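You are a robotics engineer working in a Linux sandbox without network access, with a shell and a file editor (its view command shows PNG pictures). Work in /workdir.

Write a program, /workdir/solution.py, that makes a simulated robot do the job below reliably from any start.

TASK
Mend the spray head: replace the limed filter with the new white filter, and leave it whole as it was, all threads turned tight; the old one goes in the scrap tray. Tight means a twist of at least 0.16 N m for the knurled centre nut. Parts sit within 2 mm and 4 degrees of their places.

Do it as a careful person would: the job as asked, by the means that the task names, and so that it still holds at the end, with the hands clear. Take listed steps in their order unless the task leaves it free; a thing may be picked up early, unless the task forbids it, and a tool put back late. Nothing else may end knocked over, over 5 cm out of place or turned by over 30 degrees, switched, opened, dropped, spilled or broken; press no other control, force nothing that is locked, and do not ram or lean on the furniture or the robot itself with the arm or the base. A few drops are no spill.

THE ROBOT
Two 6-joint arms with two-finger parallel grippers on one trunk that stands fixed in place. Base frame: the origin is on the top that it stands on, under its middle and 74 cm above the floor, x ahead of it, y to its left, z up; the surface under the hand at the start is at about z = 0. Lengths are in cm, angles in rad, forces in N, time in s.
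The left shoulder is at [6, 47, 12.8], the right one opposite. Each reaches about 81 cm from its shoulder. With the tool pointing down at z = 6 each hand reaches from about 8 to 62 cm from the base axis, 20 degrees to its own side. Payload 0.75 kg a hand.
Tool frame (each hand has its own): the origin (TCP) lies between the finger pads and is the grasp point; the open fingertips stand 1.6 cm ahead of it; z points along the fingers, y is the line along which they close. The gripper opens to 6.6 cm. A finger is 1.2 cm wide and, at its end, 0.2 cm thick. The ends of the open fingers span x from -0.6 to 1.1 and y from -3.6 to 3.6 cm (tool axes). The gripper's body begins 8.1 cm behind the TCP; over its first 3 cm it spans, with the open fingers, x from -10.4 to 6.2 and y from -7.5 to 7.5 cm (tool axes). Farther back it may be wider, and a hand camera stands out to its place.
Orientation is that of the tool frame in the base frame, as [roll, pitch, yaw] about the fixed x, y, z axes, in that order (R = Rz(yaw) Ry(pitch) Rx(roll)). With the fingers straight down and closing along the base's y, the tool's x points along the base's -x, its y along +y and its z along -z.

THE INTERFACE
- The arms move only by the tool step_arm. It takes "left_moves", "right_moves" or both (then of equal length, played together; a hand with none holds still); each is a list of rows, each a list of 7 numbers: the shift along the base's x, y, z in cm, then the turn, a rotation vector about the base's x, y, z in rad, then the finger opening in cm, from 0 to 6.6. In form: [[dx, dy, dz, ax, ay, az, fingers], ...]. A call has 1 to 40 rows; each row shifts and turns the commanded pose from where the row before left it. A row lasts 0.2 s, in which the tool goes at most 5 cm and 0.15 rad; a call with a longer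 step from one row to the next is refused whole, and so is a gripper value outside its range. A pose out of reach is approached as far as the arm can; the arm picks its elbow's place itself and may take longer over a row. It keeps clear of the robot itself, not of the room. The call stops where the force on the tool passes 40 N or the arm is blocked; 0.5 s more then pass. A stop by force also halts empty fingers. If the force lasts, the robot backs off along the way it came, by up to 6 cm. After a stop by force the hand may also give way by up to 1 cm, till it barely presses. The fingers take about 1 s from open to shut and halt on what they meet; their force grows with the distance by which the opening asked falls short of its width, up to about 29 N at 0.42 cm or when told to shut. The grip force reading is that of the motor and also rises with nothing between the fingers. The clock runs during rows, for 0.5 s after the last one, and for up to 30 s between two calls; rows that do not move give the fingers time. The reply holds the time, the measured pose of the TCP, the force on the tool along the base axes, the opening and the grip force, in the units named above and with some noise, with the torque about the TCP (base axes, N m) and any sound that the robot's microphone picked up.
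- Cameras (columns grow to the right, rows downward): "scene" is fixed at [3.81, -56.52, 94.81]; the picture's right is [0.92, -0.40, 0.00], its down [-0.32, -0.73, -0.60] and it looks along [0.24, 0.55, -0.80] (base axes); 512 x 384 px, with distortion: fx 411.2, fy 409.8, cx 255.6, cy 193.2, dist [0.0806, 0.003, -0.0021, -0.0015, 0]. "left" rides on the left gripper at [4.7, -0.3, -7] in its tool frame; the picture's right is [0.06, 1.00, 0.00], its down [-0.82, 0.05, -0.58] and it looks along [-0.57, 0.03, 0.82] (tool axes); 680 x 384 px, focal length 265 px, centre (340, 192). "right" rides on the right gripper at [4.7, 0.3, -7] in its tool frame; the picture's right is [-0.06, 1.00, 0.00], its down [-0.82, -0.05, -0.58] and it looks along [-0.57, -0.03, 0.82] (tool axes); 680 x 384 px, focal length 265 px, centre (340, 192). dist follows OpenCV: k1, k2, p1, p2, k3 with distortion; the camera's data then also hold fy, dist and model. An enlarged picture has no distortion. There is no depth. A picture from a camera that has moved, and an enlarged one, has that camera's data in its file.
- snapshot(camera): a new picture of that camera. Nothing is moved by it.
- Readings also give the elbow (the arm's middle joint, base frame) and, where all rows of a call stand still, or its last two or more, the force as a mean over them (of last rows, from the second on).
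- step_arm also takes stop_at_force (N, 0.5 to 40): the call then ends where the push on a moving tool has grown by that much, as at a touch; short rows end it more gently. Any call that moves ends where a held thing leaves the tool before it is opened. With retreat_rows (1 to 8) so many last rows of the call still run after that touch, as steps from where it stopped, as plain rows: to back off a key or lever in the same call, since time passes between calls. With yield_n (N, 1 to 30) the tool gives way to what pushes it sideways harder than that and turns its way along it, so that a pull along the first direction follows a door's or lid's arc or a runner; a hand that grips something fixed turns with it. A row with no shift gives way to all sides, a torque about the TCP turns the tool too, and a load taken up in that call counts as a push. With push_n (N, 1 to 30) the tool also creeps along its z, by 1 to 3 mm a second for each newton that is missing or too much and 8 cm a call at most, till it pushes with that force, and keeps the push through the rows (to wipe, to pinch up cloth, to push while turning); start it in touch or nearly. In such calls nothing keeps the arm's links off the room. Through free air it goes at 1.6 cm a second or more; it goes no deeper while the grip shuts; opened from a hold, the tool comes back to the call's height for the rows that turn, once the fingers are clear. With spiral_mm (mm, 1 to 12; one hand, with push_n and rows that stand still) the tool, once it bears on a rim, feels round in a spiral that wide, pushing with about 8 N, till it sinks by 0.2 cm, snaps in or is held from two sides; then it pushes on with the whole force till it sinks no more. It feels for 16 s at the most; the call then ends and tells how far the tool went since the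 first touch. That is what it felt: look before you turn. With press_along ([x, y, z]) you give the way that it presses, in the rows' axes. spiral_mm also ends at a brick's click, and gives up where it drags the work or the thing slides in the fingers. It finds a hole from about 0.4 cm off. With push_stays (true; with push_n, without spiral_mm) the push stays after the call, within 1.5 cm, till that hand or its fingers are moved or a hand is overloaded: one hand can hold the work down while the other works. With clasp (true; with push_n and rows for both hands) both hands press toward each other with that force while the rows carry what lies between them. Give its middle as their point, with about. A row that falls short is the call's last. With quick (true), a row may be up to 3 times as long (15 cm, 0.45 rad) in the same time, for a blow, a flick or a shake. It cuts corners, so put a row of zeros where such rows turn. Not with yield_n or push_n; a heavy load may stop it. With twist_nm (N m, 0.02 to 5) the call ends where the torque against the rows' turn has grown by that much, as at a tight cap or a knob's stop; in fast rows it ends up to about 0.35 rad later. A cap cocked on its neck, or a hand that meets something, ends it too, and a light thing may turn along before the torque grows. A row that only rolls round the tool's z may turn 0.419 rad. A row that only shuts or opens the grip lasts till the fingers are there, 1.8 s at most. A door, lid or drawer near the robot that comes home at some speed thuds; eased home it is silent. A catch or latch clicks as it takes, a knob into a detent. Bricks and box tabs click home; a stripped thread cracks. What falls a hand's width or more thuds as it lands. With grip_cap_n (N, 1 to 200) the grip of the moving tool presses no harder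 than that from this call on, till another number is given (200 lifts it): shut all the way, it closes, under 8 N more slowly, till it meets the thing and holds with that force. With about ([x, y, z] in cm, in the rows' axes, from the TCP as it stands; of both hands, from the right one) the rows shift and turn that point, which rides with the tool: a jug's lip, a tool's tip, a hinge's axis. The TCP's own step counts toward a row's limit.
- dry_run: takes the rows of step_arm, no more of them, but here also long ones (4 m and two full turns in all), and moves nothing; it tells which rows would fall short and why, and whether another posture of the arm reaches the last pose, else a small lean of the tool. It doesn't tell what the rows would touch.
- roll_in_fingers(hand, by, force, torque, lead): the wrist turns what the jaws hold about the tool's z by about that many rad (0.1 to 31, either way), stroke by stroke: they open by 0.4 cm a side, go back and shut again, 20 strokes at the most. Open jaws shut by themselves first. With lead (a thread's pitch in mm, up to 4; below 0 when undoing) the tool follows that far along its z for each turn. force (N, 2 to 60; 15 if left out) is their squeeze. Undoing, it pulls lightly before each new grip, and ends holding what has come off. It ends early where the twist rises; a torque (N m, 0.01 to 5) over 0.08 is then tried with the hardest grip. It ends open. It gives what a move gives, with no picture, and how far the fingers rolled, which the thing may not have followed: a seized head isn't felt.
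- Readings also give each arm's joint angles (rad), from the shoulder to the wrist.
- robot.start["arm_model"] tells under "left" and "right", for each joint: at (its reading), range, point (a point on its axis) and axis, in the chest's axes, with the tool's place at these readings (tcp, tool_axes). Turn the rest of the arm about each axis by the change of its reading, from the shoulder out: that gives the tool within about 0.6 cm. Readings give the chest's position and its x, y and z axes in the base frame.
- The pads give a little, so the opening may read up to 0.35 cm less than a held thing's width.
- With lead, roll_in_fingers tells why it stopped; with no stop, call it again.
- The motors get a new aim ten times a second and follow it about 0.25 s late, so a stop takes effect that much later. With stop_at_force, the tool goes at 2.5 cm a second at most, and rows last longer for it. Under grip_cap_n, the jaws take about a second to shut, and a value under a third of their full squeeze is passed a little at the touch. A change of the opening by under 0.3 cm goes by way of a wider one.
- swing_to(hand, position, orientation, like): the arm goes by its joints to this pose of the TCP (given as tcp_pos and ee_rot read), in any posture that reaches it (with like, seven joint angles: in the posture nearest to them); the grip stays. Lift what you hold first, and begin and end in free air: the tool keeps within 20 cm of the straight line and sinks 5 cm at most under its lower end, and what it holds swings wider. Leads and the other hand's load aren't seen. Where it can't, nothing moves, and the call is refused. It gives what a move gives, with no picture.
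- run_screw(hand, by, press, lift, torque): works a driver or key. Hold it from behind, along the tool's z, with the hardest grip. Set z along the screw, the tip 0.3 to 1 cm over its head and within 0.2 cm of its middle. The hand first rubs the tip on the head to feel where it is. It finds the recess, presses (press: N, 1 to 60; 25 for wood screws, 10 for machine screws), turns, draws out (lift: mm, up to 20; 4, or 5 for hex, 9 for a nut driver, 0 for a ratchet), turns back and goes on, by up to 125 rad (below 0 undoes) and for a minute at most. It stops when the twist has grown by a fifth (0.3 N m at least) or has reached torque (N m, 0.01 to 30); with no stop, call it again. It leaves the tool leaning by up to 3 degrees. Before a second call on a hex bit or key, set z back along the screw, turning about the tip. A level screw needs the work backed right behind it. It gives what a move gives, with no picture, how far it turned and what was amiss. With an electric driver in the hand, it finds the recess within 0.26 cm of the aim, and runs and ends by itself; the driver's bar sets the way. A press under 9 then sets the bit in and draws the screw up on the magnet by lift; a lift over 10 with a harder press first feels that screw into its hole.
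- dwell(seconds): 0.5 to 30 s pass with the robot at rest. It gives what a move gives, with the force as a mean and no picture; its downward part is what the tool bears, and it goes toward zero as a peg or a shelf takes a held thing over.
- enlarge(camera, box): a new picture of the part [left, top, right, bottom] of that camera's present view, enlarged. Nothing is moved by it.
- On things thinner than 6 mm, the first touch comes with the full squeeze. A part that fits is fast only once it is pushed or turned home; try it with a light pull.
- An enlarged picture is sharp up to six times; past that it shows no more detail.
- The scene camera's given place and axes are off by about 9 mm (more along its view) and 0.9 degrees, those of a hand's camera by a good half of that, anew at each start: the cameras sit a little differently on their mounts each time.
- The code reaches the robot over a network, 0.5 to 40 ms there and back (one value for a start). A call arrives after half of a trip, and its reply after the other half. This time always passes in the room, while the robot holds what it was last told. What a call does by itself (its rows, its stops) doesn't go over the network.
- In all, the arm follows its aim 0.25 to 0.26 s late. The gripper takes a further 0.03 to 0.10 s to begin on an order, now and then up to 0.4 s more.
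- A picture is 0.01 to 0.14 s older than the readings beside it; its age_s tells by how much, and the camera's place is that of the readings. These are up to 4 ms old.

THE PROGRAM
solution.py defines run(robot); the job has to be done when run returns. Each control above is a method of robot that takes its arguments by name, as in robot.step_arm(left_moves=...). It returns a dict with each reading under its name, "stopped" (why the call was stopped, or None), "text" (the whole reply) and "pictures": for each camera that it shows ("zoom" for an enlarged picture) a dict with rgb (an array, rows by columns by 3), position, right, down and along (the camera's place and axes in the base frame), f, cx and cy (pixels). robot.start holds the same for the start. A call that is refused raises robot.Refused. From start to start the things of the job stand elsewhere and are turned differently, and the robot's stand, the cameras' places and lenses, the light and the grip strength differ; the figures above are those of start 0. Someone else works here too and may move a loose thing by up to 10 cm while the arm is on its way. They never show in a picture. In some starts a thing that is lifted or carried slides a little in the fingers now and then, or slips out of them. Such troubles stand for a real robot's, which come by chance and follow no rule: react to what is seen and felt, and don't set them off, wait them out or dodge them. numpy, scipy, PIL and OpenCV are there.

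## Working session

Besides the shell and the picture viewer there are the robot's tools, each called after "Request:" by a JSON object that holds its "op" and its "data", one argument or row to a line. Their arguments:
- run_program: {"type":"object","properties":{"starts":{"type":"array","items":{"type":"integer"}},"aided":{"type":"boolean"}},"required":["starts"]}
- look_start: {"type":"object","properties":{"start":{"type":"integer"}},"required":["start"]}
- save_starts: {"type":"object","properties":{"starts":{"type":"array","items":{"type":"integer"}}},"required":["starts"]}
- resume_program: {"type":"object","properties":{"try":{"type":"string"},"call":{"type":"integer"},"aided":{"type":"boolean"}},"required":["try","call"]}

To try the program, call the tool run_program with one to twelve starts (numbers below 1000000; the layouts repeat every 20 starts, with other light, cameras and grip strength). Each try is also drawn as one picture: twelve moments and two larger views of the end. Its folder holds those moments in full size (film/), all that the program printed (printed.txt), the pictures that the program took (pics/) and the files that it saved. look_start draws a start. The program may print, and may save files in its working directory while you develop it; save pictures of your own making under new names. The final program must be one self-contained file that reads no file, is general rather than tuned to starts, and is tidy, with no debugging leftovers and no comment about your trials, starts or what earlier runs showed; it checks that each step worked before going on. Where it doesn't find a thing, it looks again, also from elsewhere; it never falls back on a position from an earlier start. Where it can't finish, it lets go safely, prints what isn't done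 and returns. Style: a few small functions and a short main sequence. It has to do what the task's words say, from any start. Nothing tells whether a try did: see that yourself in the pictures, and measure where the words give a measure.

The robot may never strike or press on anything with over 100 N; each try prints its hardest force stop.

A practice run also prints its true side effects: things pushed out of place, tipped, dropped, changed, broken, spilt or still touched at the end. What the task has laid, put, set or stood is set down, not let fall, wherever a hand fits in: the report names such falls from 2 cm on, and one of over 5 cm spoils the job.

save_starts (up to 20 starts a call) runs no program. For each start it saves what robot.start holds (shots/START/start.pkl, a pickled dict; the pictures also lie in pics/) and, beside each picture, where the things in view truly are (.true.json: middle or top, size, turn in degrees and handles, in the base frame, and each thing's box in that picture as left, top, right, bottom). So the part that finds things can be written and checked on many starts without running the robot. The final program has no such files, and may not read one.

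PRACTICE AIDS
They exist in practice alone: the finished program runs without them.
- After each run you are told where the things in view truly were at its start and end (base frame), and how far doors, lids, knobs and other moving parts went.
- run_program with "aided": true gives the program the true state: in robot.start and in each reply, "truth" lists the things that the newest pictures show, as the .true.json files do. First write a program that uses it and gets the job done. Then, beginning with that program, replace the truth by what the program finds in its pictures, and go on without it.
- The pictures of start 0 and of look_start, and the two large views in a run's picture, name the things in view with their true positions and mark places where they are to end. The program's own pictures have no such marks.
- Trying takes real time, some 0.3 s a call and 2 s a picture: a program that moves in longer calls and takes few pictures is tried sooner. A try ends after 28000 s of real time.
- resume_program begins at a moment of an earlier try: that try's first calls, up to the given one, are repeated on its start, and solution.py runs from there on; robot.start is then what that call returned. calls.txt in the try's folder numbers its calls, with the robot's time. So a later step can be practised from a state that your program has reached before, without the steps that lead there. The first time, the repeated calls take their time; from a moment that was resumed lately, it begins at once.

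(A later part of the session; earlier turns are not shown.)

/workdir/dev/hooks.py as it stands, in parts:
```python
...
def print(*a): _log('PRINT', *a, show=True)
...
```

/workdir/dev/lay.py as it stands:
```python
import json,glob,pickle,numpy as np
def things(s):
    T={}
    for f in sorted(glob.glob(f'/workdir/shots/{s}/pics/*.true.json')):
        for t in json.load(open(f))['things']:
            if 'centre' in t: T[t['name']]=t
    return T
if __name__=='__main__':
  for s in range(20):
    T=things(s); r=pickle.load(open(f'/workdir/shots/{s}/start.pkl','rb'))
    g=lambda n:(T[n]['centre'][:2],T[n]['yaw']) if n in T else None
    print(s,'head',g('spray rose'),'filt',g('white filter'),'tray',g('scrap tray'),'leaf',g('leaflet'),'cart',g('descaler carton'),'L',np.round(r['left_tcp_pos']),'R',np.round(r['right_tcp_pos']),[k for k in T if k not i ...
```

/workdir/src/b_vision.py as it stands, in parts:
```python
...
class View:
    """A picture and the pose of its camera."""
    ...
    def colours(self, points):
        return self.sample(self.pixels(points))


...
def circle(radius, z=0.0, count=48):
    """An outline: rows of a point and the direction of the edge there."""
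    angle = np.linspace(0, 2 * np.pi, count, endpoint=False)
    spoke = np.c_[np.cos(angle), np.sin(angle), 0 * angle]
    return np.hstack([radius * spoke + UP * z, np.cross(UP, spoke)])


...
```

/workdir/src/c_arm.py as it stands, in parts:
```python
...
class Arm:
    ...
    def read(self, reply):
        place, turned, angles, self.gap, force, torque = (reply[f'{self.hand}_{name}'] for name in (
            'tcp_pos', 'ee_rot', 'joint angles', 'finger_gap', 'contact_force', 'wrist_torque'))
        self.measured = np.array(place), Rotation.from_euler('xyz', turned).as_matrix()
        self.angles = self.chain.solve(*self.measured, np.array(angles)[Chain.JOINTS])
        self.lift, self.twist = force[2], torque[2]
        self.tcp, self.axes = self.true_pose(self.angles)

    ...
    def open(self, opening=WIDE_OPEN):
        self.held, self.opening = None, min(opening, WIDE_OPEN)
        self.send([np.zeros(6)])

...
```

View /workdir/runs/021_start4/film.png

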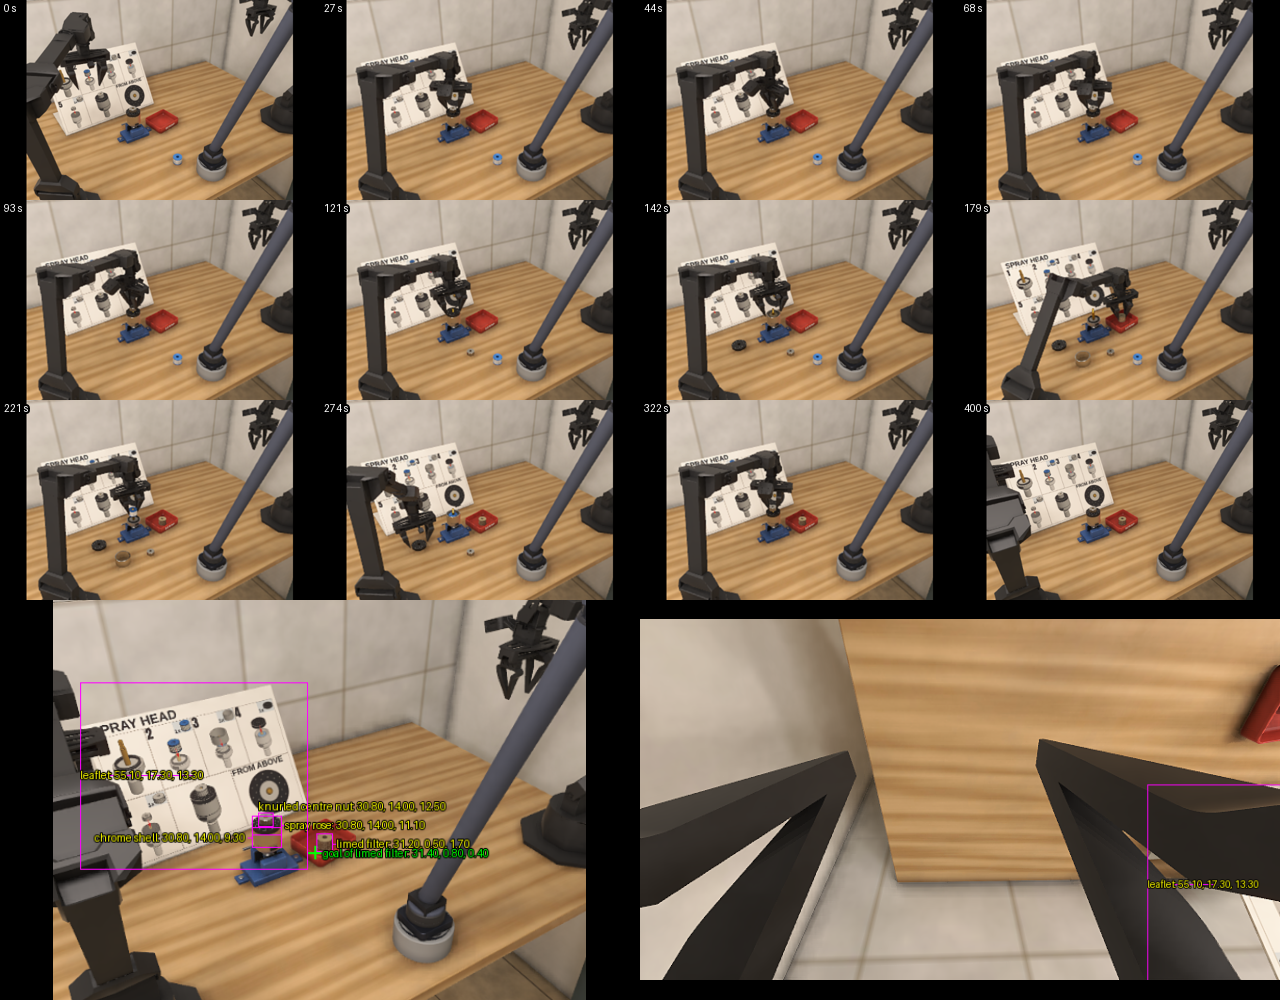

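```bash
cd /workdir; sed -n '/> fit shell/,$p' runs/021_start10/log.txt | cut -c1-190 | head -70
```

```text
 288.2 #239 > fit shell
 288.2 #239   > pick left shell
 289.4 #240     open left -> None tcp [21.27 13.81 15.97] tilt [ 0.2 -0. ] Fz -2.7 Tz -0.02 gap 6.6 q6 1.14
 289.4 #240       best_yaw left shell [30.97 36.07  2.7 ] 6.6 (np.float64(0.0), np.float64(3.624623662895339))
 289.4 #240     plan_grip left shell (np.float64(0.0), 6.6, 2.7)
 290.5 #241     move left [21.27 13.81 17.97] 0.7  err [-0.05 -0.   -0.25] rot [-0.   0.   0.1] Fz -2.7 gap 6.6
 292.6 #242     move left [30.97 36.07 18.5 ]  err [-0.16  0.01  0.19] rot [-0.  -0.3  0.1] Fz 0.4 gap 6.6
 292.6 #243     face v036_shell [30.91 36.04  2.93] share 0.69 lean [-1.2  0.7] off guess [-0.07 -0.03 -0.07] err [ 0.01 -0.06 -0.07] tilt 0 cpu 0.7
 292.6 #243       best_yaw left shell [30.91 36.04  2.63] 6.6 (np.float64(0.0), np.float64(3.6250082475961887))
 292.6 #243     plan_grip left shell (np.float64(0.0), 6.6, 2.7)
 294.1 #244     move left [30.91 36.04 18.5 ]  err [-0.05  0.07  0.03] rot [-0.   0.  -0.1] Fz 0.6 gap 6.6
 295.3 #245     move left [31.18 36.04 11.  ] 2.5  err [ 0.11 -0.32  0.11] rot [-0.1  0.  -0.3] Fz 1.6 gap 6.6
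 295.3 #246     face v037_shell [30.93 36.03  2.84] share 0.83 lean [-1.1  0.3] off guess [ 0.02 -0.01 -0.08] err [ 0.03 -0.07 -0.16] tilt 0 cpu 0.2
 296.6 #247     move left [31.2  36.03  5.84] 2.5  err [0.27 0.13 0.06] rot [ 0.1 -0.1  0.1] Fz 2.6 gap 6.6
 297.3 #248     move left [31.2  36.03  5.84] 2.5  err [-0.09  0.05 -0.17] rot [ 0.2  0.1 -0.1] Fz -1.5 gap 6.6
 297.3 #249     face v038_shell [30.99 36.05  2.87] share 0.97 lean [ 0.4 -0.1] off guess [0.06 0.02 0.03] err [ 0.09 -0.05 -0.13] tilt 0 cpu 0.2
 298.2 #250     move left [31.26 36.05  4.87] 2.5  err [-0.04 -0.08  0.2 ] rot [-0.3 -0.1 -0.1] Fz 2.5 gap 6.6
 299.2 #251       move left [31.26 36.05  4.52] 0.4  err [ 0.    0.1  -0.02] rot [ 0.1 -0.4 -0. ] Fz 2.9 gap 6.6
 300.1 #252       move left [31.26 36.05  3.95] 0.4  err [-0.02 -0.07 -0.14] rot [0.1 0.3 0.1] Fz 3.5 gap 6.6
 301.1 #253       move left [31.26 36.05  3.26] 0.4  err [ 0.01 -0.06  0.08] rot [-0.1 -0.   0.1] Fz 2.9 gap 6.6
 302.0 #254       move left [31.26 36.05  2.79] 0.4  err [ 0.01 -0.01 -0.03] rot [-0.1 -0.   0.1] Fz 3.5 gap 6.6
 302.7 #255       move left [31.26 36.05  2.57] 0.4  err [ 0.04 -0.02 -0.05] rot [-0.1 -0.   0.1] Fz 1.9 gap 6.6
 302.7 #255     lower left [31.26 36.05  2.57] -> False tcp [31.3  36.03  2.52] tilt [ 0.  -0.1] Fz 1.9 Tz 0.03 gap 6.6 q6 0.41
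 304.1 #256     grip left shell -> None tcp [31.26 36.05  2.47] tilt [ 0. -0.] Fz 7.5 Tz 0.04 gap 5.28 q6 0.40
 304.1 #256     way_out shell [0. 0. 0.]
 305.7 #257     move left [31.26 36.05  4.47] 0.7  err [ 0.01  0.03 -0.14] rot [ 0.2  0.2 -0. ] Fz -4.4 gap 5.28
 307.4 #258     move left [31.26 36.05 18.5 ] 2.5  err [-0.13  0.06 -0.13] rot [ 0.2  0.2 -0.1] Fz -2.2 gap 5.28
 309.4 #259   move left [20.88 13.7  18.5 ]  err [-0.08  0.27 -0.09] rot [0.2 0.1 0.2] Fz -2.0 gap 5.28
 309.4 #259   > slide_on left 7.8
 309.4 #260       face v039_shell [20.53 13.99 18.82] share 0.97 lean [ 0.7 -0.1] off guess [0.01 0.02 0.11] err [ 0.23 -0.31 -0.18] tilt 0 cpu 0.2
 309.4 #260     in_hand left (array([0.3 , 0.01, 2.59]), array([-0.01,  0.  , -1.  ]))
 310.3 #261     move left [21.18 13.69 17.09] 2.5  err [-0.15 -0.11 -0.1 ] rot [0.3 0.2 0. ] Fz 2.8 gap 5.28
 311.0 #262     move left [21.18 13.69 17.09] 2.5  err [ 0.05 -0.03 -0.35] rot [0.3 0.2 0.1] Fz 0.9 gap 5.28
 311.8 #263     move left [21.18 13.69 16.09] 2.5  err [ 0.08 -0.01  0.13] rot [-0.1  0.2 -0.3] Fz 1.9 gap 5.28
 312.5 #264     move left [21.18 13.69 16.09] 2.5  err [0.06 0.05 0.02] rot [-0.2  0.1  0.2] Fz 0.8 gap 5.28
 313.2 #265     move left [21.18 13.69 16.09] 2.5  err [0.03 0.05 0.03] rot [-0. -0.  0.] Fz -2.9 gap 5.28
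 314.4 #266       move left [21.18 13.69 15.57] 0.4  err [ 0.   -0.07  0.04] rot [-0.1 -0.  -0. ] Fz 2.2 gap 5.28
 315.3 #267       move left [21.18 13.69 15.05] 0.4  err [-0.02  0.   -0.01] rot [-0.1 -0.1  0. ] Fz 2.0 gap 5.28
 316.2 #268       move left [21.18 13.69 14.49] 0.4  err [-0.01 -0.03 -0.  ] rot [ 0.  -0.1  0.1] Fz 1.9 gap 5.28
 317.2 #269       move left [21.18 13.69 13.94] 0.4  err [-0.02 -0.04  0.07] rot [ 0.  -0.1  0. ] Fz 2.0 gap 5.28
 318.1 #270       move left [21.18 13.69 13.46] 0.4  err [ 0.05  0.09 -0.07] rot [ 0.1  0.  -0.2] Fz 2.4 gap 5.28
 319.0 #271       move left [21.18 13.69 12.84] 0.4  err [ 0.13 -0.04 -0.  ] rot [-0.  -0.  -0.3] Fz 2.6 gap 5.28
 320.0 #272       move left [21.18 13.69 12.29] 0.4  err [-0.01  0.02  0.04] rot [-0.  -0.2  0.3] Fz 1.5 gap 5.28
 320.9 #273       move left [21.18 13.69 11.78] 0.4  err [-0.06  0.06  0.01] rot [ 0.1 -0.   0.3] Fz 1.8 gap 5.28
 321.8 #274       move left [21.18 13.69 11.24] 0.4  err [-0.   -0.05 -0.01] rot [ 0.3  0.2 -0. ] Fz 1.9 gap 5.28
 322.8 #275       move left [21.18 13.69 10.68] 0.4  err [-0.03  0.1  -0.03] rot [ 0.   0.1 -0.5] Fz 2.2 gap 5.28
 323.7 #276       move left [21.18 13.69 10.1 ] 0.4  err [ 0.13 -0.04  0.09] rot [-0.3 -0.2 -0.2] Fz 3.4 gap 5.28
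 324.4 #277       move left [21.18 13.69 10.04] 0.4  err [ 0.15 -0.03  0.13] rot [-0.2 -0.3  0.2] Fz 9.3 gap 5.28
 324.4 #277     lower left [21.18 13.69 10.04] -> True tcp [21.32 13.66 10.17] tilt [ 0.3 -0.2] Fz 9.3 Tz -0.02 gap 5.28 q6 1.15
 325.4 #278   open left 6.5600000000000005 -> None tcp [21.23 13.68 10.04] tilt [0.2 0. ] Fz 3.0 Tz 0.01 gap 6.63 q6 1.15
 326.9 #279   move left [20.88 13.7  16.  ] 1.5  err [ 0.12 -0.06 -0.15] rot [0.  0.1 0.3] Fz -4.4 gap 6.63
 326.9 #280   face v040_shell [21.06 13.62 10.48] share 0.83 lean [-0.5  0. ] off guess [ 0.17 -0.08 -0.32] err [ 0.26 -0.28 -0.32] tilt 0 cpu 0.1
 326.9 #280   ! fit the shell does not sit right
 326.9 #280 Traceback (most recent call last):
  File "solution.py", line 1001, in run
    try: _run(_Robot(robot))
         ~~~~^^^^^^^^^^^^^^^
  File "solution.py", line 920, in run
    fit(bench, part)
    ~~~^^^^^^^^^^^^^
  File "solution.py", line 984, in g
    try: r = f(*a, **k)
             ~^^^^^^^^^
  File "solution.py", line 850, in fit
    raise Stuck(f'the {part.name} does not sit right')
<run_path>.Stuck: the shell does not sit right

 326.9 #280 END cpu 18
```

```bash
cd /workdir; sed -n '/> undo_nut/,/> set_aside rose/p' runs/021_start4/log.txt | cut -c1-150 | head -70; sed -n '/> do_up_nut/,$p' runs/021_start4/log.txt | cut -c1-150 | sed -n '18,200p'
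```

```text
  17.5 #19  > undo_nut
  20.9 #20    move left [30.42 13.81 18.5 ]  err [-0.1   0.16 -0.14] rot [0.2 0.1 0.2] Fz -1.7 gap 4.21
  21.8 #21    move left [30.42 13.81 15.2 ] 2.5  err [-0.04  0.03  0.14] rot [-0.4 -0.2  0.1] Fz 2.5 gap 4.21
  22.7 #22      move left [30.42 13.81 14.79] 0.4  err [ 0.04 -0.06 -0.14] rot [0.2 0.2 0.1] Fz 2.0 gap 4.21
  23.7 #23      move left [30.42 13.81 14.1 ] 0.4  err [ 0.14 -0.    0.09] rot [ 0.  -0.   0.2] Fz 1.7 gap 4.21
  24.4 #24      move left [30.42 13.81 13.9 ] 0.4  err [ 0.03  0.05 -0.  ] rot [ 0. -0.  0.] Fz 0.7 gap 4.21
  24.4 #24    lower left [30.42 13.81 13.9 ] -> False tcp [30.44 13.86 13.9 ] tilt [0. 0.] Fz 0.7 Tz -0.02 gap 4.21 q6 0.97
  26.9 #25    spin left 7 -> (np.float64(3.8018175449657647), False) tcp [30.37 13.89 13.75] tilt [0.1 0.2] Fz 0.7 Tz 0.0 gap 4.21 q6 -2.84
  27.7 #26    move left [30.42 13.81 13.81] 2.5  err [ 0.09 -0.07  0.14] rot [-0.2 -0.3 -0.4] Fz -3.7 gap 4.21
  28.4 #27    move left [30.42 13.81 13.81] 2.5  err [ 0.04 -0.05  0.14] rot [-0.2 -0.  -0.1] Fz 1.6 gap 4.21
  29.5 #28    grip left nut -> None tcp [30.4  13.79 13.9 ] tilt [-0.1 -0.1] Fz 6.4 Tz 0.0 gap 2.53 q6 -2.84
  32.8 #29    spin left -7 -> (np.float64(-5.66833577313753), False) tcp [30.4  13.79 13.98] tilt [-0.1 -0.2] Fz 9.8 Tz -0.06 gap 2.57 q6 2.83
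  33.8 #30    open left 3.8 -> None tcp [30.37 13.83 13.86] tilt [-0.3 -0.1] Fz 1.5 Tz 0.0 gap 3.75 q6 2.84
  37.1 #31    spin left 7 -> (np.float64(5.677186033357318), False) tcp [30.3  13.96 13.55] tilt [-0.5  0.3] Fz 0.3 Tz 0.0 gap 3.75 q6 -2.83
  37.8 #32    move left [30.42 13.81 13.92] 2.5  err [-0.11  0.02 -0.12] rot [ 0.4  0.1 -0.1] Fz -2.6 gap 3.75
  38.6 #33    move left [30.42 13.81 13.92] 2.5  err [ 0.01 -0.11 -0.09] rot [-0.2 -0.1 -0.1] Fz -2.1 gap 3.75
  39.3 #34    move left [30.42 13.81 13.92] 2.5  err [-0.   -0.03 -0.05] rot [-0.  0.  0.] Fz -2.8 gap 3.75
  40.2 #35    grip left nut -> None tcp [30.42 13.77 13.9 ] tilt [-0.1 -0.1] Fz 0.3 Tz 0.01 gap 2.58 q6 -2.83
  43.7 #36    spin left -7 -> (np.float64(-5.666431227312655), False) tcp [30.39 13.77 14.01] tilt [-0.2 -0.1] Fz -5.9 Tz -0.04 gap 2.58 q6 2.84
  44.6 #37    open left 3.8 -> None tcp [30.42 13.76 14.03] tilt [-0.2 -0.1] Fz -0.9 Tz 0.02 gap 3.79 q6 2.85
  47.9 #38    spin left 7 -> (np.float64(5.680417348664171), False) tcp [30.57 13.78 14.12] tilt [ 0.1 -0.4] Fz -1.0 Tz -0.04 gap 3.79 q6 -2.83
  48.6 #39    move left [30.42 13.81 14.04] 2.5  err [ 0.08  0.08 -0.06] rot [-0.1  0.2 -0.1] Fz 1.6 gap 3.79
  49.4 #40    move left [30.42 13.81 14.04] 2.5  err [0.01 0.08 0.07] rot [ 0.1  0.1 -0. ] Fz -2.5 gap 3.79
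  50.3 #41    grip left nut -> None tcp [30.36 13.8  14.13] tilt [0.2 0.1] Fz 0.2 Tz 0.0 gap 2.59 q6 -2.83
  53.7 #42    spin left -7 -> (np.float64(-5.672208767590321), False) tcp [30.38 13.8  14.24] tilt [0.2 0.1] Fz -1.3 Tz -0.04 gap 2.59 q6 2.84
  54.7 #43    open left 3.8 -> None tcp [30.37 13.77 14.26] tilt [ 0.2 -0. ] Fz -0.5 Tz -0.04 gap 3.76 q6 2.85
  58.0 #44    spin left 7 -> (np.float64(5.691633101971101), False) tcp [30.36 13.74 14.35] tilt [ 0.3 -0.1] Fz -3.1 Tz 0.02 gap 3.76 q6 -2.84
  58.7 #45    move left [30.42 13.81 14.15] 2.5  err [ 0.1  -0.01  0.13] rot [-0.2 -0.3 -0.4] Fz 1.5 gap 3.76
  59.5 #46    move left [30.42 13.81 14.15] 2.5  err [ 0.02 -0.06 -0.06] rot [-0.1  0.2 -0.3] Fz 0.2 gap 3.76
  60.4 #47    grip left nut -> None tcp [30.42 13.74 14.08] tilt [-0.3 -0.1] Fz 1.3 Tz -0.08 gap 2.59 q6 -2.85
  63.9 #48    spin left -7 -> (np.float64(-5.6979931200446305), False) tcp [30.42 13.72 14.19] tilt [-0.4 -0.1] Fz 0.3 Tz -0.05 gap 2.54 q6 2.85
  64.8 #49    open left 3.8 -> None tcp [30.46 13.74 14.16] tilt [-0.3  0. ] Fz -0.5 Tz -0.02 gap 3.85 q6 2.86
  68.2 #50    spin left 7 -> (np.float64(5.698466392517369), False) tcp [30.59 13.7  13.98] tilt [-0.3 -0.1] Fz 2.7 Tz -0.04 gap 3.85 q6 -2.84
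  68.9 #51    move left [30.42 13.81 14.26] 2.5  err [ 0.06  0.13 -0.39] rot [ 0.6  0.2 -0.4] Fz 0.8 gap 3.85
  69.6 #52    move left [30.42 13.81 14.26] 2.5  err [-0.07  0.03  0.04] rot [-0.   0.   0.1] Fz -2.7 gap 3.85
  70.8 #53    grip left nut -> None tcp [30.36 13.83 14.34] tilt [ 0.  -0.1] Fz -4.6 Tz 0.0 gap 2.54 q6 -2.83
  74.1 #54    spin left -7 -> (np.float64(-5.671889049394009), False) tcp [30.39 13.83 14.46] tilt [-0.  -0.1] Fz -5.4 Tz -0.04 gap 2.54 q6 2.84
  75.0 #55    open left 3.8 -> None tcp [30.45 13.73 14.61] tilt [ 0.1 -0.3] Fz -2.6 Tz -0.05 gap 3.82 q6 2.85
  78.3 #56    spin left 7 -> (np.float64(5.695368803453104), False) tcp [30.46 13.69 14.76] tilt [ 0.1 -0.5] Fz -2.6 Tz 0.03 gap 3.82 q6 -2.84
  79.2 #57    move left [30.42 13.81 14.38] 2.5  err [ 0.09 -0.17  0.19] rot [-0.5 -0.3 -0.1] Fz 0.8 gap 3.82
  79.9 #58    move left [30.42 13.81 14.38] 2.5  err [ 0.09 -0.03 -0.1 ] rot [ 0.1 -0.1 -0.1] Fz 1.4 gap 3.82
  80.8 #59    grip left nut -> None tcp [30.44 13.74 14.28] tilt [-0.   0.2] Fz 5.0 Tz -0.02 gap 2.54 q6 -2.84
  84.2 #60    spin left -7 -> (np.float64(-5.676471716189933), False) tcp [30.39 13.68 14.36] tilt [0.1 0.1] Fz 7.4 Tz -0.07 gap 2.53 q6 2.84
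  85.1 #61    open left 3.8 -> None tcp [30.3  13.87 14.15] tilt [-0.3  0.4] Fz 1.9 Tz 0.02 gap 3.82 q6 2.85
  88.4 #62    spin left 7 -> (np.float64(5.680624173574477), False) tcp [30.33 13.98 14.01] tilt [-0.4  0.8] Fz 1.3 Tz 0.0 gap 3.82 q6 -2.83
  89.1 #63    move left [30.42 13.81 14.49] 2.5  err [-0.03 -0.01 -0.09] rot [ 0.1  0.1 -0.7] Fz -3.3 gap 3.82
  90.1 #64    grip left nut -> None tcp [30.45 13.75 14.47] tilt [-0.  0.] Fz -5.0 Tz -0.01 gap 2.55 q6 -2.84
  93.4 #65    spin left -7 -> (np.float64(-5.672406758031733), False) tcp [30.38 13.73 14.55] tilt [-0.2 -0.2] Fz 0.1 Tz 0.02 gap 2.55 q6 2.83
  94.5 #66    move left [30.38 13.73 15.25] 0.3  err [-0.08 -0.01 -0.14] rot [ 0.1 -0.1  1. ] Fz -4.2 gap 2.55
  95.7 #67    move left [30.29 13.71 17.12] 0.7  err [0.01 0.08 0.03] rot [-0.  0.  0.] Fz -3.3 gap 2.55
  96.4 #68    move left [30.29 13.71 18.5 ] 2.5  err [ 0.1   0.   -0.21] rot [ 0.  0. -0.] Fz -3.3 gap 2.55
  96.4 #68    free_spot nut [17.5 13.5  0. ]
  96.4 #68    > set_down left [17.5 13.5  0. ]
  96.4 #68      best_yaw left nut [17.5  13.5   1.95] 3.72 (np.float64(-0.7000000000000001), np.float64(3.337372754426184))
 101.8 #69      move left [17.5 13.5 18.5]  err [0.01 0.12 0.18] rot [0.2 0.2 0.4] Fz 1.3 gap 2.54
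 101.8 #70        face v014_nut [17.69 13.49 17.79] share 0.78 lean [-1.3 -0.6] off guess [ 0.4  -0.31 -0.34] err [-0.31 -0.31 -0.21] tilt 0 cpu 0.2
 101.8 #70      in_hand left (array([-0.26,  0.04,  2.29]), array([ 0.02, -0.02, -1.  ]))
 103.7 #71      move left [17.28 13.63  9.29] 2.5  err [-0.08  0.1   0.19] rot [-0.4 -0.  -0.5] Fz 1.2 gap 2.54
 104.8 #72      move left [17.28 13.63  3.89] 2.5  err [-0.17  0.08  0.35] rot [-0.1 -0.  -0.4] Fz 2.3 gap 2.54
 105.7 #73        move left [17.28 13.63  3.69] 0.4  err [-0.01  0.01 -0.23] rot [ 0.3 -0.2  0.1] Fz 0.7 gap 2.54
 106.7 #74        move left [17.28 13.63  2.91] 0.4  err [-0.02 -0.15 -0.03] rot [-0. -0. -0.] Fz 2.2 gap 2.54
 107.6 #75        move left [17.28 13.63  2.33] 0.4  err [ 0.06 -0.11  0.13] rot [-0.1  0.1 -0.1] Fz 2.1 gap 2.54
 108.5 #76        move left [17.28 13.63  1.91] 0.4  err [-0.03 -0.03  0.12] rot [-0.1  0.1 -0.1] Fz 13.8 gap 2.54
 108.5 #76      lower left [17.28 13.63  1.09] -> True tcp [17.25 13.6   2.03] tilt [-0.1 -0.1] Fz 13.8 Tz -0.05 gap 2.54 q6 0.57
 109.5 #77      open left 3.72 -> None tcp [17.06 13.65  1.89] tilt [-0.1  0. ] Fz 1.7 Tz 0.0 gap 3.72 q6 0.58
 111.0 #78      move left [17.06 13.65  3.89] 0.7  err [ 0.04  0.02 -0.14] rot [ 0.  -0.1 -0.1] Fz -3.0 gap 3.72
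 112.7 #79      move left [17.06 13.65 18.5 ] 2.5  err [ 0.15  0.08 -0.12] rot [ 0.3 -0.1  0.2] Fz -3.6 gap 3.72
 112.7 #79  > set_aside rose
 304.7 #274       move left [17.49 13.42  2.4 ] 0.4  err [ 0.11 -0.08  0.06] rot [-0.2 -0.2 -0.2] Fz 2.1 gap 4.27
 305.6 #275       move left [17.49 13.42  1.91] 0.4  err [ 0.01 -0.03  0.05] rot [ 0.1 -0.   0.3] Fz 2.1 gap 4.27
 306.4 #276       move left [17.49 13.42  1.61] 0.4  err [-0.11 -0.02 -0.01] rot [-0.   0.2 -0.2] Fz 2.5 gap 4.27
 306.4 #276     lower left [17.49 13.42  1.61] -> False tcp [17.38 13.4   1.61] tilt [-0.2 -0. ] Fz 2.5 Tz -0.02 gap 4.27 q6 0.57
 307.3 #277     grip left nut -> None tcp [17.38 13.4   1.54] tilt [ 0.1 -0.1] Fz 9.3 Tz 0.02 gap 2.54 q6 0.57
 307.3 #277     way_out nut [0. 0. 0.]
 308.8 #278     move left [17.38 13.4   3.54] 0.7  err [ 0.    0.02 -0.13] rot [0.  0.1 0.2] Fz -3.8 gap 2.54
 310.8 #279     move left [17.38 13.4  18.5 ] 2.5  err [ 0.25 -0.02  0.01] rot [ 0.1 -0.2  0.1] Fz -3.1 gap 2.54
 312.5 #280   move left [30.42 13.81 18.5 ]  err [-0.26  0.23  0.07] rot [ 0.2  0.1 -0.4] Fz -2.0 gap 2.54
 314.1 #281   spin left -7 -> (np.float64(-1.88100131174859), False) tcp [30.26 14.03 18.56] tilt [-0.1  0.2] Fz -1.2 Tz 0.01 gap 2.54 q6 2.84
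 314.1 #281   > slide_on left 12.540000000000001
 314.1 #282       face v041_nut [30.2  14.09 18.13] share 0.9 lean [-1.2  2.3] off guess [-0.14  0.32  0.12] err [-0.5   0.09 -0.37] tilt 0 cpu 0.2
 314.1 #282     in_hand left (array([-0.01,  0.03,  1.83]), array([-0.05,  0.01, -1.  ]))
 315.2 #283     move left [30.46 13.75 16.33] 2.5  err [-0.07 -0.02 -0.13] rot [-0.   0.1  0.6] Fz 2.0 gap 2.54
 315.9 #284     move left [30.46 13.75 15.33] 2.5  err [-0.04 -0.04  0.02] rot [ 0.  -0.1  0.2] Fz 1.9 gap 2.54
 316.9 #285       move left [30.46 13.75 14.8 ] 0.4  err [ 0.09  0.03 -0.09] rot [ 0. -0. -0.] Fz 2.5 gap 2.54
 317.8 #286       move left [30.46 13.75 14.16] 0.4  err [0.07 0.02 0.26] rot [-0.2 -0.1 -0.1] Fz 15.8 gap 2.54
 317.8 #286     lower left [30.46 13.75 14.02] -> True tcp [30.53 13.77 14.42] tilt [-0.4  1.4] Fz 15.8 Tz -0.02 gap 2.54 q6 2.84
 322.0 #287   spin left 7 -> (np.float64(5.678056180106743), False) tcp [30.3  13.85 13.94] tilt [-0.6  2.1] Fz 2.7 Tz 0.04 gap 2.53 q6 -2.83
 322.9 #288   open left 3.8 -> None tcp [30.49 13.85 13.86] tilt [-0.4  2. ] Fz -0.2 Tz -0.02 gap 3.85 q6 -2.85
 326.2 #289   spin left -7 -> (np.float64(-5.68084706123144), False) tcp [30.41 13.83 13.73] tilt [-0.6  2. ] Fz -1.0 Tz 0.03 gap 3.85 q6 2.83
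 326.9 #290   move left [30.42 13.81 14.38] 2.5  err [-0.05  0.03 -0.2 ] rot [0.2 0.  0. ] Fz 1.4 gap 3.85
 327.9 #291   grip left nut -> None tcp [30.37 13.84 14.22] tilt [0.  0.1] Fz -1.3 Tz 0.02 gap 2.54 q6 2.83
 331.2 #292   spin left 7 -> (np.float64(5.6709440511907765), False) tcp [30.36 13.83 14.12] tilt [-0.1 -0.2] Fz -4.8 Tz 0.05 gap 2.53 q6 -2.84
 332.1 #293   open left 3.8 -> None tcp [30.41 13.87 14.13] tilt [ 0.1 -0.1] Fz -1.0 Tz 0.03 gap 3.82 q6 -2.85
 335.5 #294   spin left -7 -> (np.float64(-5.688608376825269), False) tcp [30.44 14.02 14.18] tilt [-0.1  0.1] Fz -0.6 Tz 0.01 gap 3.82 q6 2.83
 336.2 #295   move left [30.42 13.81 14.26] 2.5  err [0.07 0.05 0.08] rot [-0.2 -0.2  0.9] Fz -2.0 gap 3.82
 337.3 #296   grip left nut -> None tcp [30.42 13.72 14.4 ] tilt [ 0.1 -0.3] Fz 0.3 Tz 0.0 gap 2.5 q6 2.85
 340.6 #297   spin left 7 -> (np.float64(5.685581809217046), False) tcp [30.46 13.75 14.3 ] tilt [-0.   0.1] Fz 0.3 Tz 0.02 gap 2.53 q6 -2.83
 342.0 #298   open left 3.8 -> None tcp [30.47 13.74 14.3 ] tilt [-0.  0.] Fz -1.7 Tz 0.02 gap 3.81 q6 -2.85
 345.3 #299   spin left -7 -> (np.float64(-5.68495191348035), False) tcp [30.55 13.58 14.31] tilt [ 0.1 -0.3] Fz 0.1 Tz 0.04 gap 3.81 q6 2.84
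 346.1 #300   move left [30.42 13.81 14.15] 2.5  err [ 0.06 -0.09  0.14] rot [ 0.  -0.   0.4] Fz -0.8 gap 3.81
 346.9 #301   move left [30.42 13.81 14.15] 2.5  err [-0.05  0.1  -0.23] rot [0.3 0.  0.3] Fz 1.6 gap 3.81
 347.7 #302   move left [30.42 13.81 14.15] 2.5  err [-0.09 -0.02 -0.02] rot [ 0.1  0.3 -0.8] Fz -4.1 gap 3.81
 348.6 #303   grip left nut -> None tcp [30.4  13.77 14.24] tilt [-0.2  0. ] Fz -2.1 Tz -0.04 gap 2.57 q6 2.83
 352.1 #304   spin left 7 -> (np.float64(5.659494925423864), False) tcp [30.4  13.79 14.16] tilt [-0.   0.1] Fz -5.7 Tz 0.06 gap 2.57 q6 -2.83
 353.0 #305   open left 3.8 -> None tcp [30.35 13.79 14.31] tilt [-0.  -0.1] Fz -2.0 Tz 0.02 gap 3.78 q6 -2.84
 356.3 #306   spin left -7 -> (np.float64(-5.67224641199245), False) tcp [30.37 13.71 14.45] tilt [ 0.2 -0.3] Fz -1.7 Tz 0.0 gap 3.78 q6 2.83
 357.2 #307   move left [30.42 13.81 14.04] 2.5  err [ 0.02 -0.08 -0.03] rot [-0.2 -0.   0.2] Fz 1.5 gap 3.78
 358.3 #308   grip left nut -> None tcp [30.38 13.79 13.94] tilt [-0.  -0.1] Fz 7.6 Tz 0.01 gap 2.6 q6 2.83
 361.6 #309   spin left 7 -> (np.float64(5.67377051496279), False) tcp [30.41 13.78 13.84] tilt [-0.2 -0.1] Fz 0.7 Tz 0.01 gap 2.6 q6 -2.84
 362.6 #310   open left 3.8 -> None tcp [30.43 13.81 13.83] tilt [-0.1  0. ] Fz 1.4 Tz 0.03 gap 3.79 q6 -2.85
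 365.9 #311   spin left -7 -> (np.float64(-5.690354707332325), False) tcp [30.39 13.89 13.66] tilt [-0.3  0.1] Fz 1.0 Tz 0.01 gap 3.79 q6 2.84
 366.6 #312   move left [30.42 13.81 13.92] 2.5  err [-0.1 -0.  -0.1] rot [ 0.5 -0.1  0.8] Fz -3.1 gap 3.79
 367.6 #313   grip left nut -> None tcp [30.37 13.83 13.82] tilt [0.1 0.4] Fz -1.2 Tz -0.02 gap 2.57 q6 2.86
 370.9 #314   spin left 7 -> (np.float64(5.695168463125618), False) tcp [30.33 13.83 13.75] tilt [-0.1  0.2] Fz -10.0 Tz 0.04 gap 2.57 q6 -2.84
 371.8 #315   open left 3.8 -> None tcp [30.36 13.84 13.78] tilt [-0.1  0.2] Fz -3.2 Tz 0.01 gap 3.76 q6 -2.86
 375.3 #316   spin left -7 -> (np.float64(-5.705341724568045), False) tcp [30.5  13.74 14.11] tilt [0.3 0. ] Fz -0.8 Tz -0.03 gap 3.76 q6 2.85
 376.1 #317   move left [30.42 13.81 13.81] 2.5  err [-0.    0.03 -0.05] rot [-0.1 -0.3  0. ] Fz 0.9 gap 3.76
 377.2 #318   grip left nut -> None tcp [30.36 13.88 13.75] tilt [ 0.  -0.1] Fz -1.0 Tz -0.01 gap 2.58 q6 2.85
 380.6 #319   spin left 7 -> (np.float64(5.6872033705406135), False) tcp [30.32 13.86 13.7 ] tilt [-0.2 -0.3] Fz -0.7 Tz 0.05 gap 2.54 q6 -2.84
 381.6 #320   open left 3.8 -> None tcp [30.37 13.9  13.7 ] tilt [-0.1 -0.1] Fz 0.0 Tz 0.0 gap 3.82 q6 -2.85
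 384.9 #321   spin left -7 -> (np.float64(-5.681568864154528), False) tcp [30.47 13.98 13.76] tilt [-0.  -0.2] Fz -0.8 Tz 0.0 gap 3.82 q6 2.83
 385.6 #322   move left [30.42 13.81 13.75] 2.5  err [0.03 0.05 0.19] rot [-0.1 -0.3  0.5] Fz -1.0 gap 3.82
 386.6 #323   grip left nut -> None tcp [30.35 13.87 13.96] tilt [-0.  0.] Fz -0.7 Tz 0.06 gap 2.5 q6 2.85
 388.9 #324     STOPPED stopped in row 9 (left hand): the torque grew by the amount asked; the commanded pose is now the measured one
 388.9 #324   spin left 7 -> (np.float64(2.8425726079311104), True) tcp [30.42 13.72 13.87] tilt [ 0.  -0.3] Fz 4.7 Tz -0.2 gap 2.49 q6 0.01
 388.9 #324   > tighten left
 390.0 #325     spin left 0.12 0.06 -> (np.float64(0.07414285159514078), False) tcp [30.41 13.72 13.87] tilt [-0.  -0.4] Fz 4.4 Tz 0.21 gap 2.49 q6 -0
 391.1 #326     spin left 0.12 0.06 -> (np.float64(0.12200664767003433), False) tcp [30.41 13.72 13.87] tilt [-0.1 -0.5] Fz 4.8 Tz 0.26 gap 2.49 q6 -0
 392.2 #327     spin left 0.12 0.06 -> (np.float64(0.11884574935876602), False) tcp [30.4  13.73 13.87] tilt [-0.2 -0.4] Fz 3.2 Tz 0.27 gap 2.49 q6 -0
 393.5 #328     spin left 0.12 0.06 -> (np.float64(0.12015303449995507), False) tcp [30.39 13.75 13.88] tilt [-0.4 -0.5] Fz 0.5 Tz 0.37 gap 2.49 q6 -0
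 394.4 #329     open left 4.2 -> None tcp [30.38 13.77 13.89] tilt [-0.5 -0.5] Fz -0.4 Tz 0.0 gap 4.21 q6 -0.45
 396.1 #330     move left [30.38 13.77 15.89] 0.7  err [ 0.22 -0.41  0.56] rot [-0.4 -0.5  0.1] Fz -3.3 gap 4.21
 397.1 #331     move left [30.38 13.77 18.5 ] 2.5  err [ 0.41 -0.35  0.8 ] rot [-1.5 -0.2  0.3] Fz -3.9 gap 4.21
 399.8 #332 move left [27.99 47.   27.  ]  err [-0.21 -0.05  1.12] rot [ 0.5 -1.8  0.7] Fz -3.0 gap 4.21
 399.8 #332 END cpu 19
```

```bash
cd /workdir; cat > dev/t_tone.py <<'E'
exec(open('/workdir/dev/vt.py').read()); exec(open('/workdir/src/d_bench.py').read())
P=dict(nut=(1.36,.425),rose=(2.69,.55),shell=(2.68,2.4)); P['limed filter']=P['new filter']=(1.65,.55)
def load(f):
    d=pickle.load(open(f,'rb')); rgb=cv2.imdecode(d['rgb'],1)
    v=View(dict(rgb=rgb,f=d['f'],cx=d['middle'][0]+.5,cy=d['middle'][1]+.5),d['position'],d['axes']); return d,v
if __name__=='__main__':
  import collections; T=collections.defaultdict(list)
  for f in sorted(glob.glob('runs/021_*/v*.pkl')):
    d,v=load(f)
    if d['part'] in P and d['found']:
        r,b=P[d['part']]
        T[d['part']].append(np.nanmedian(v.colours((d['found'][0]+circle((r+b)/2)[:,:3])[None])[0],0))
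  for k,t in T.items(): print(k,len(t),np.min(t,0),np.max(t,0))
E
python3 dev/t_tone.py; python3 - <<'E'
import sys; sys.path.insert(0,'/workdir/dev')
from lay import things
for s in range(20):
    t=things(s); c=t.get('descaler carton'); print(s, c and (c.get('centre'),c.get('size')))
E
```

```text
new filter 12 [-0.418  1.369  1.326] [0.024 1.483 1.454]
nut 6 [-0.644  0.381  0.303] [-0.28   0.445  0.363]
rose 9 [-1.144  0.477  0.344] [-0.77   0.514  0.374]
shell 14 [-0.742  0.416  0.323] [0.129 0.471 0.38 ]
limed filter 14 [-0.206  0.112  0.136] [0.15  0.162 0.222]
0 None
1 None
2 None
3 None
4 None
5 ([51.8, 61.0, 3.0], [11.0, 7.5, 6.0])
6 None
7 None
8 None
9 None
10 None
11 None
12 None
13 None
14 None
15 None
16 None
17 None
18 None
19 None
```

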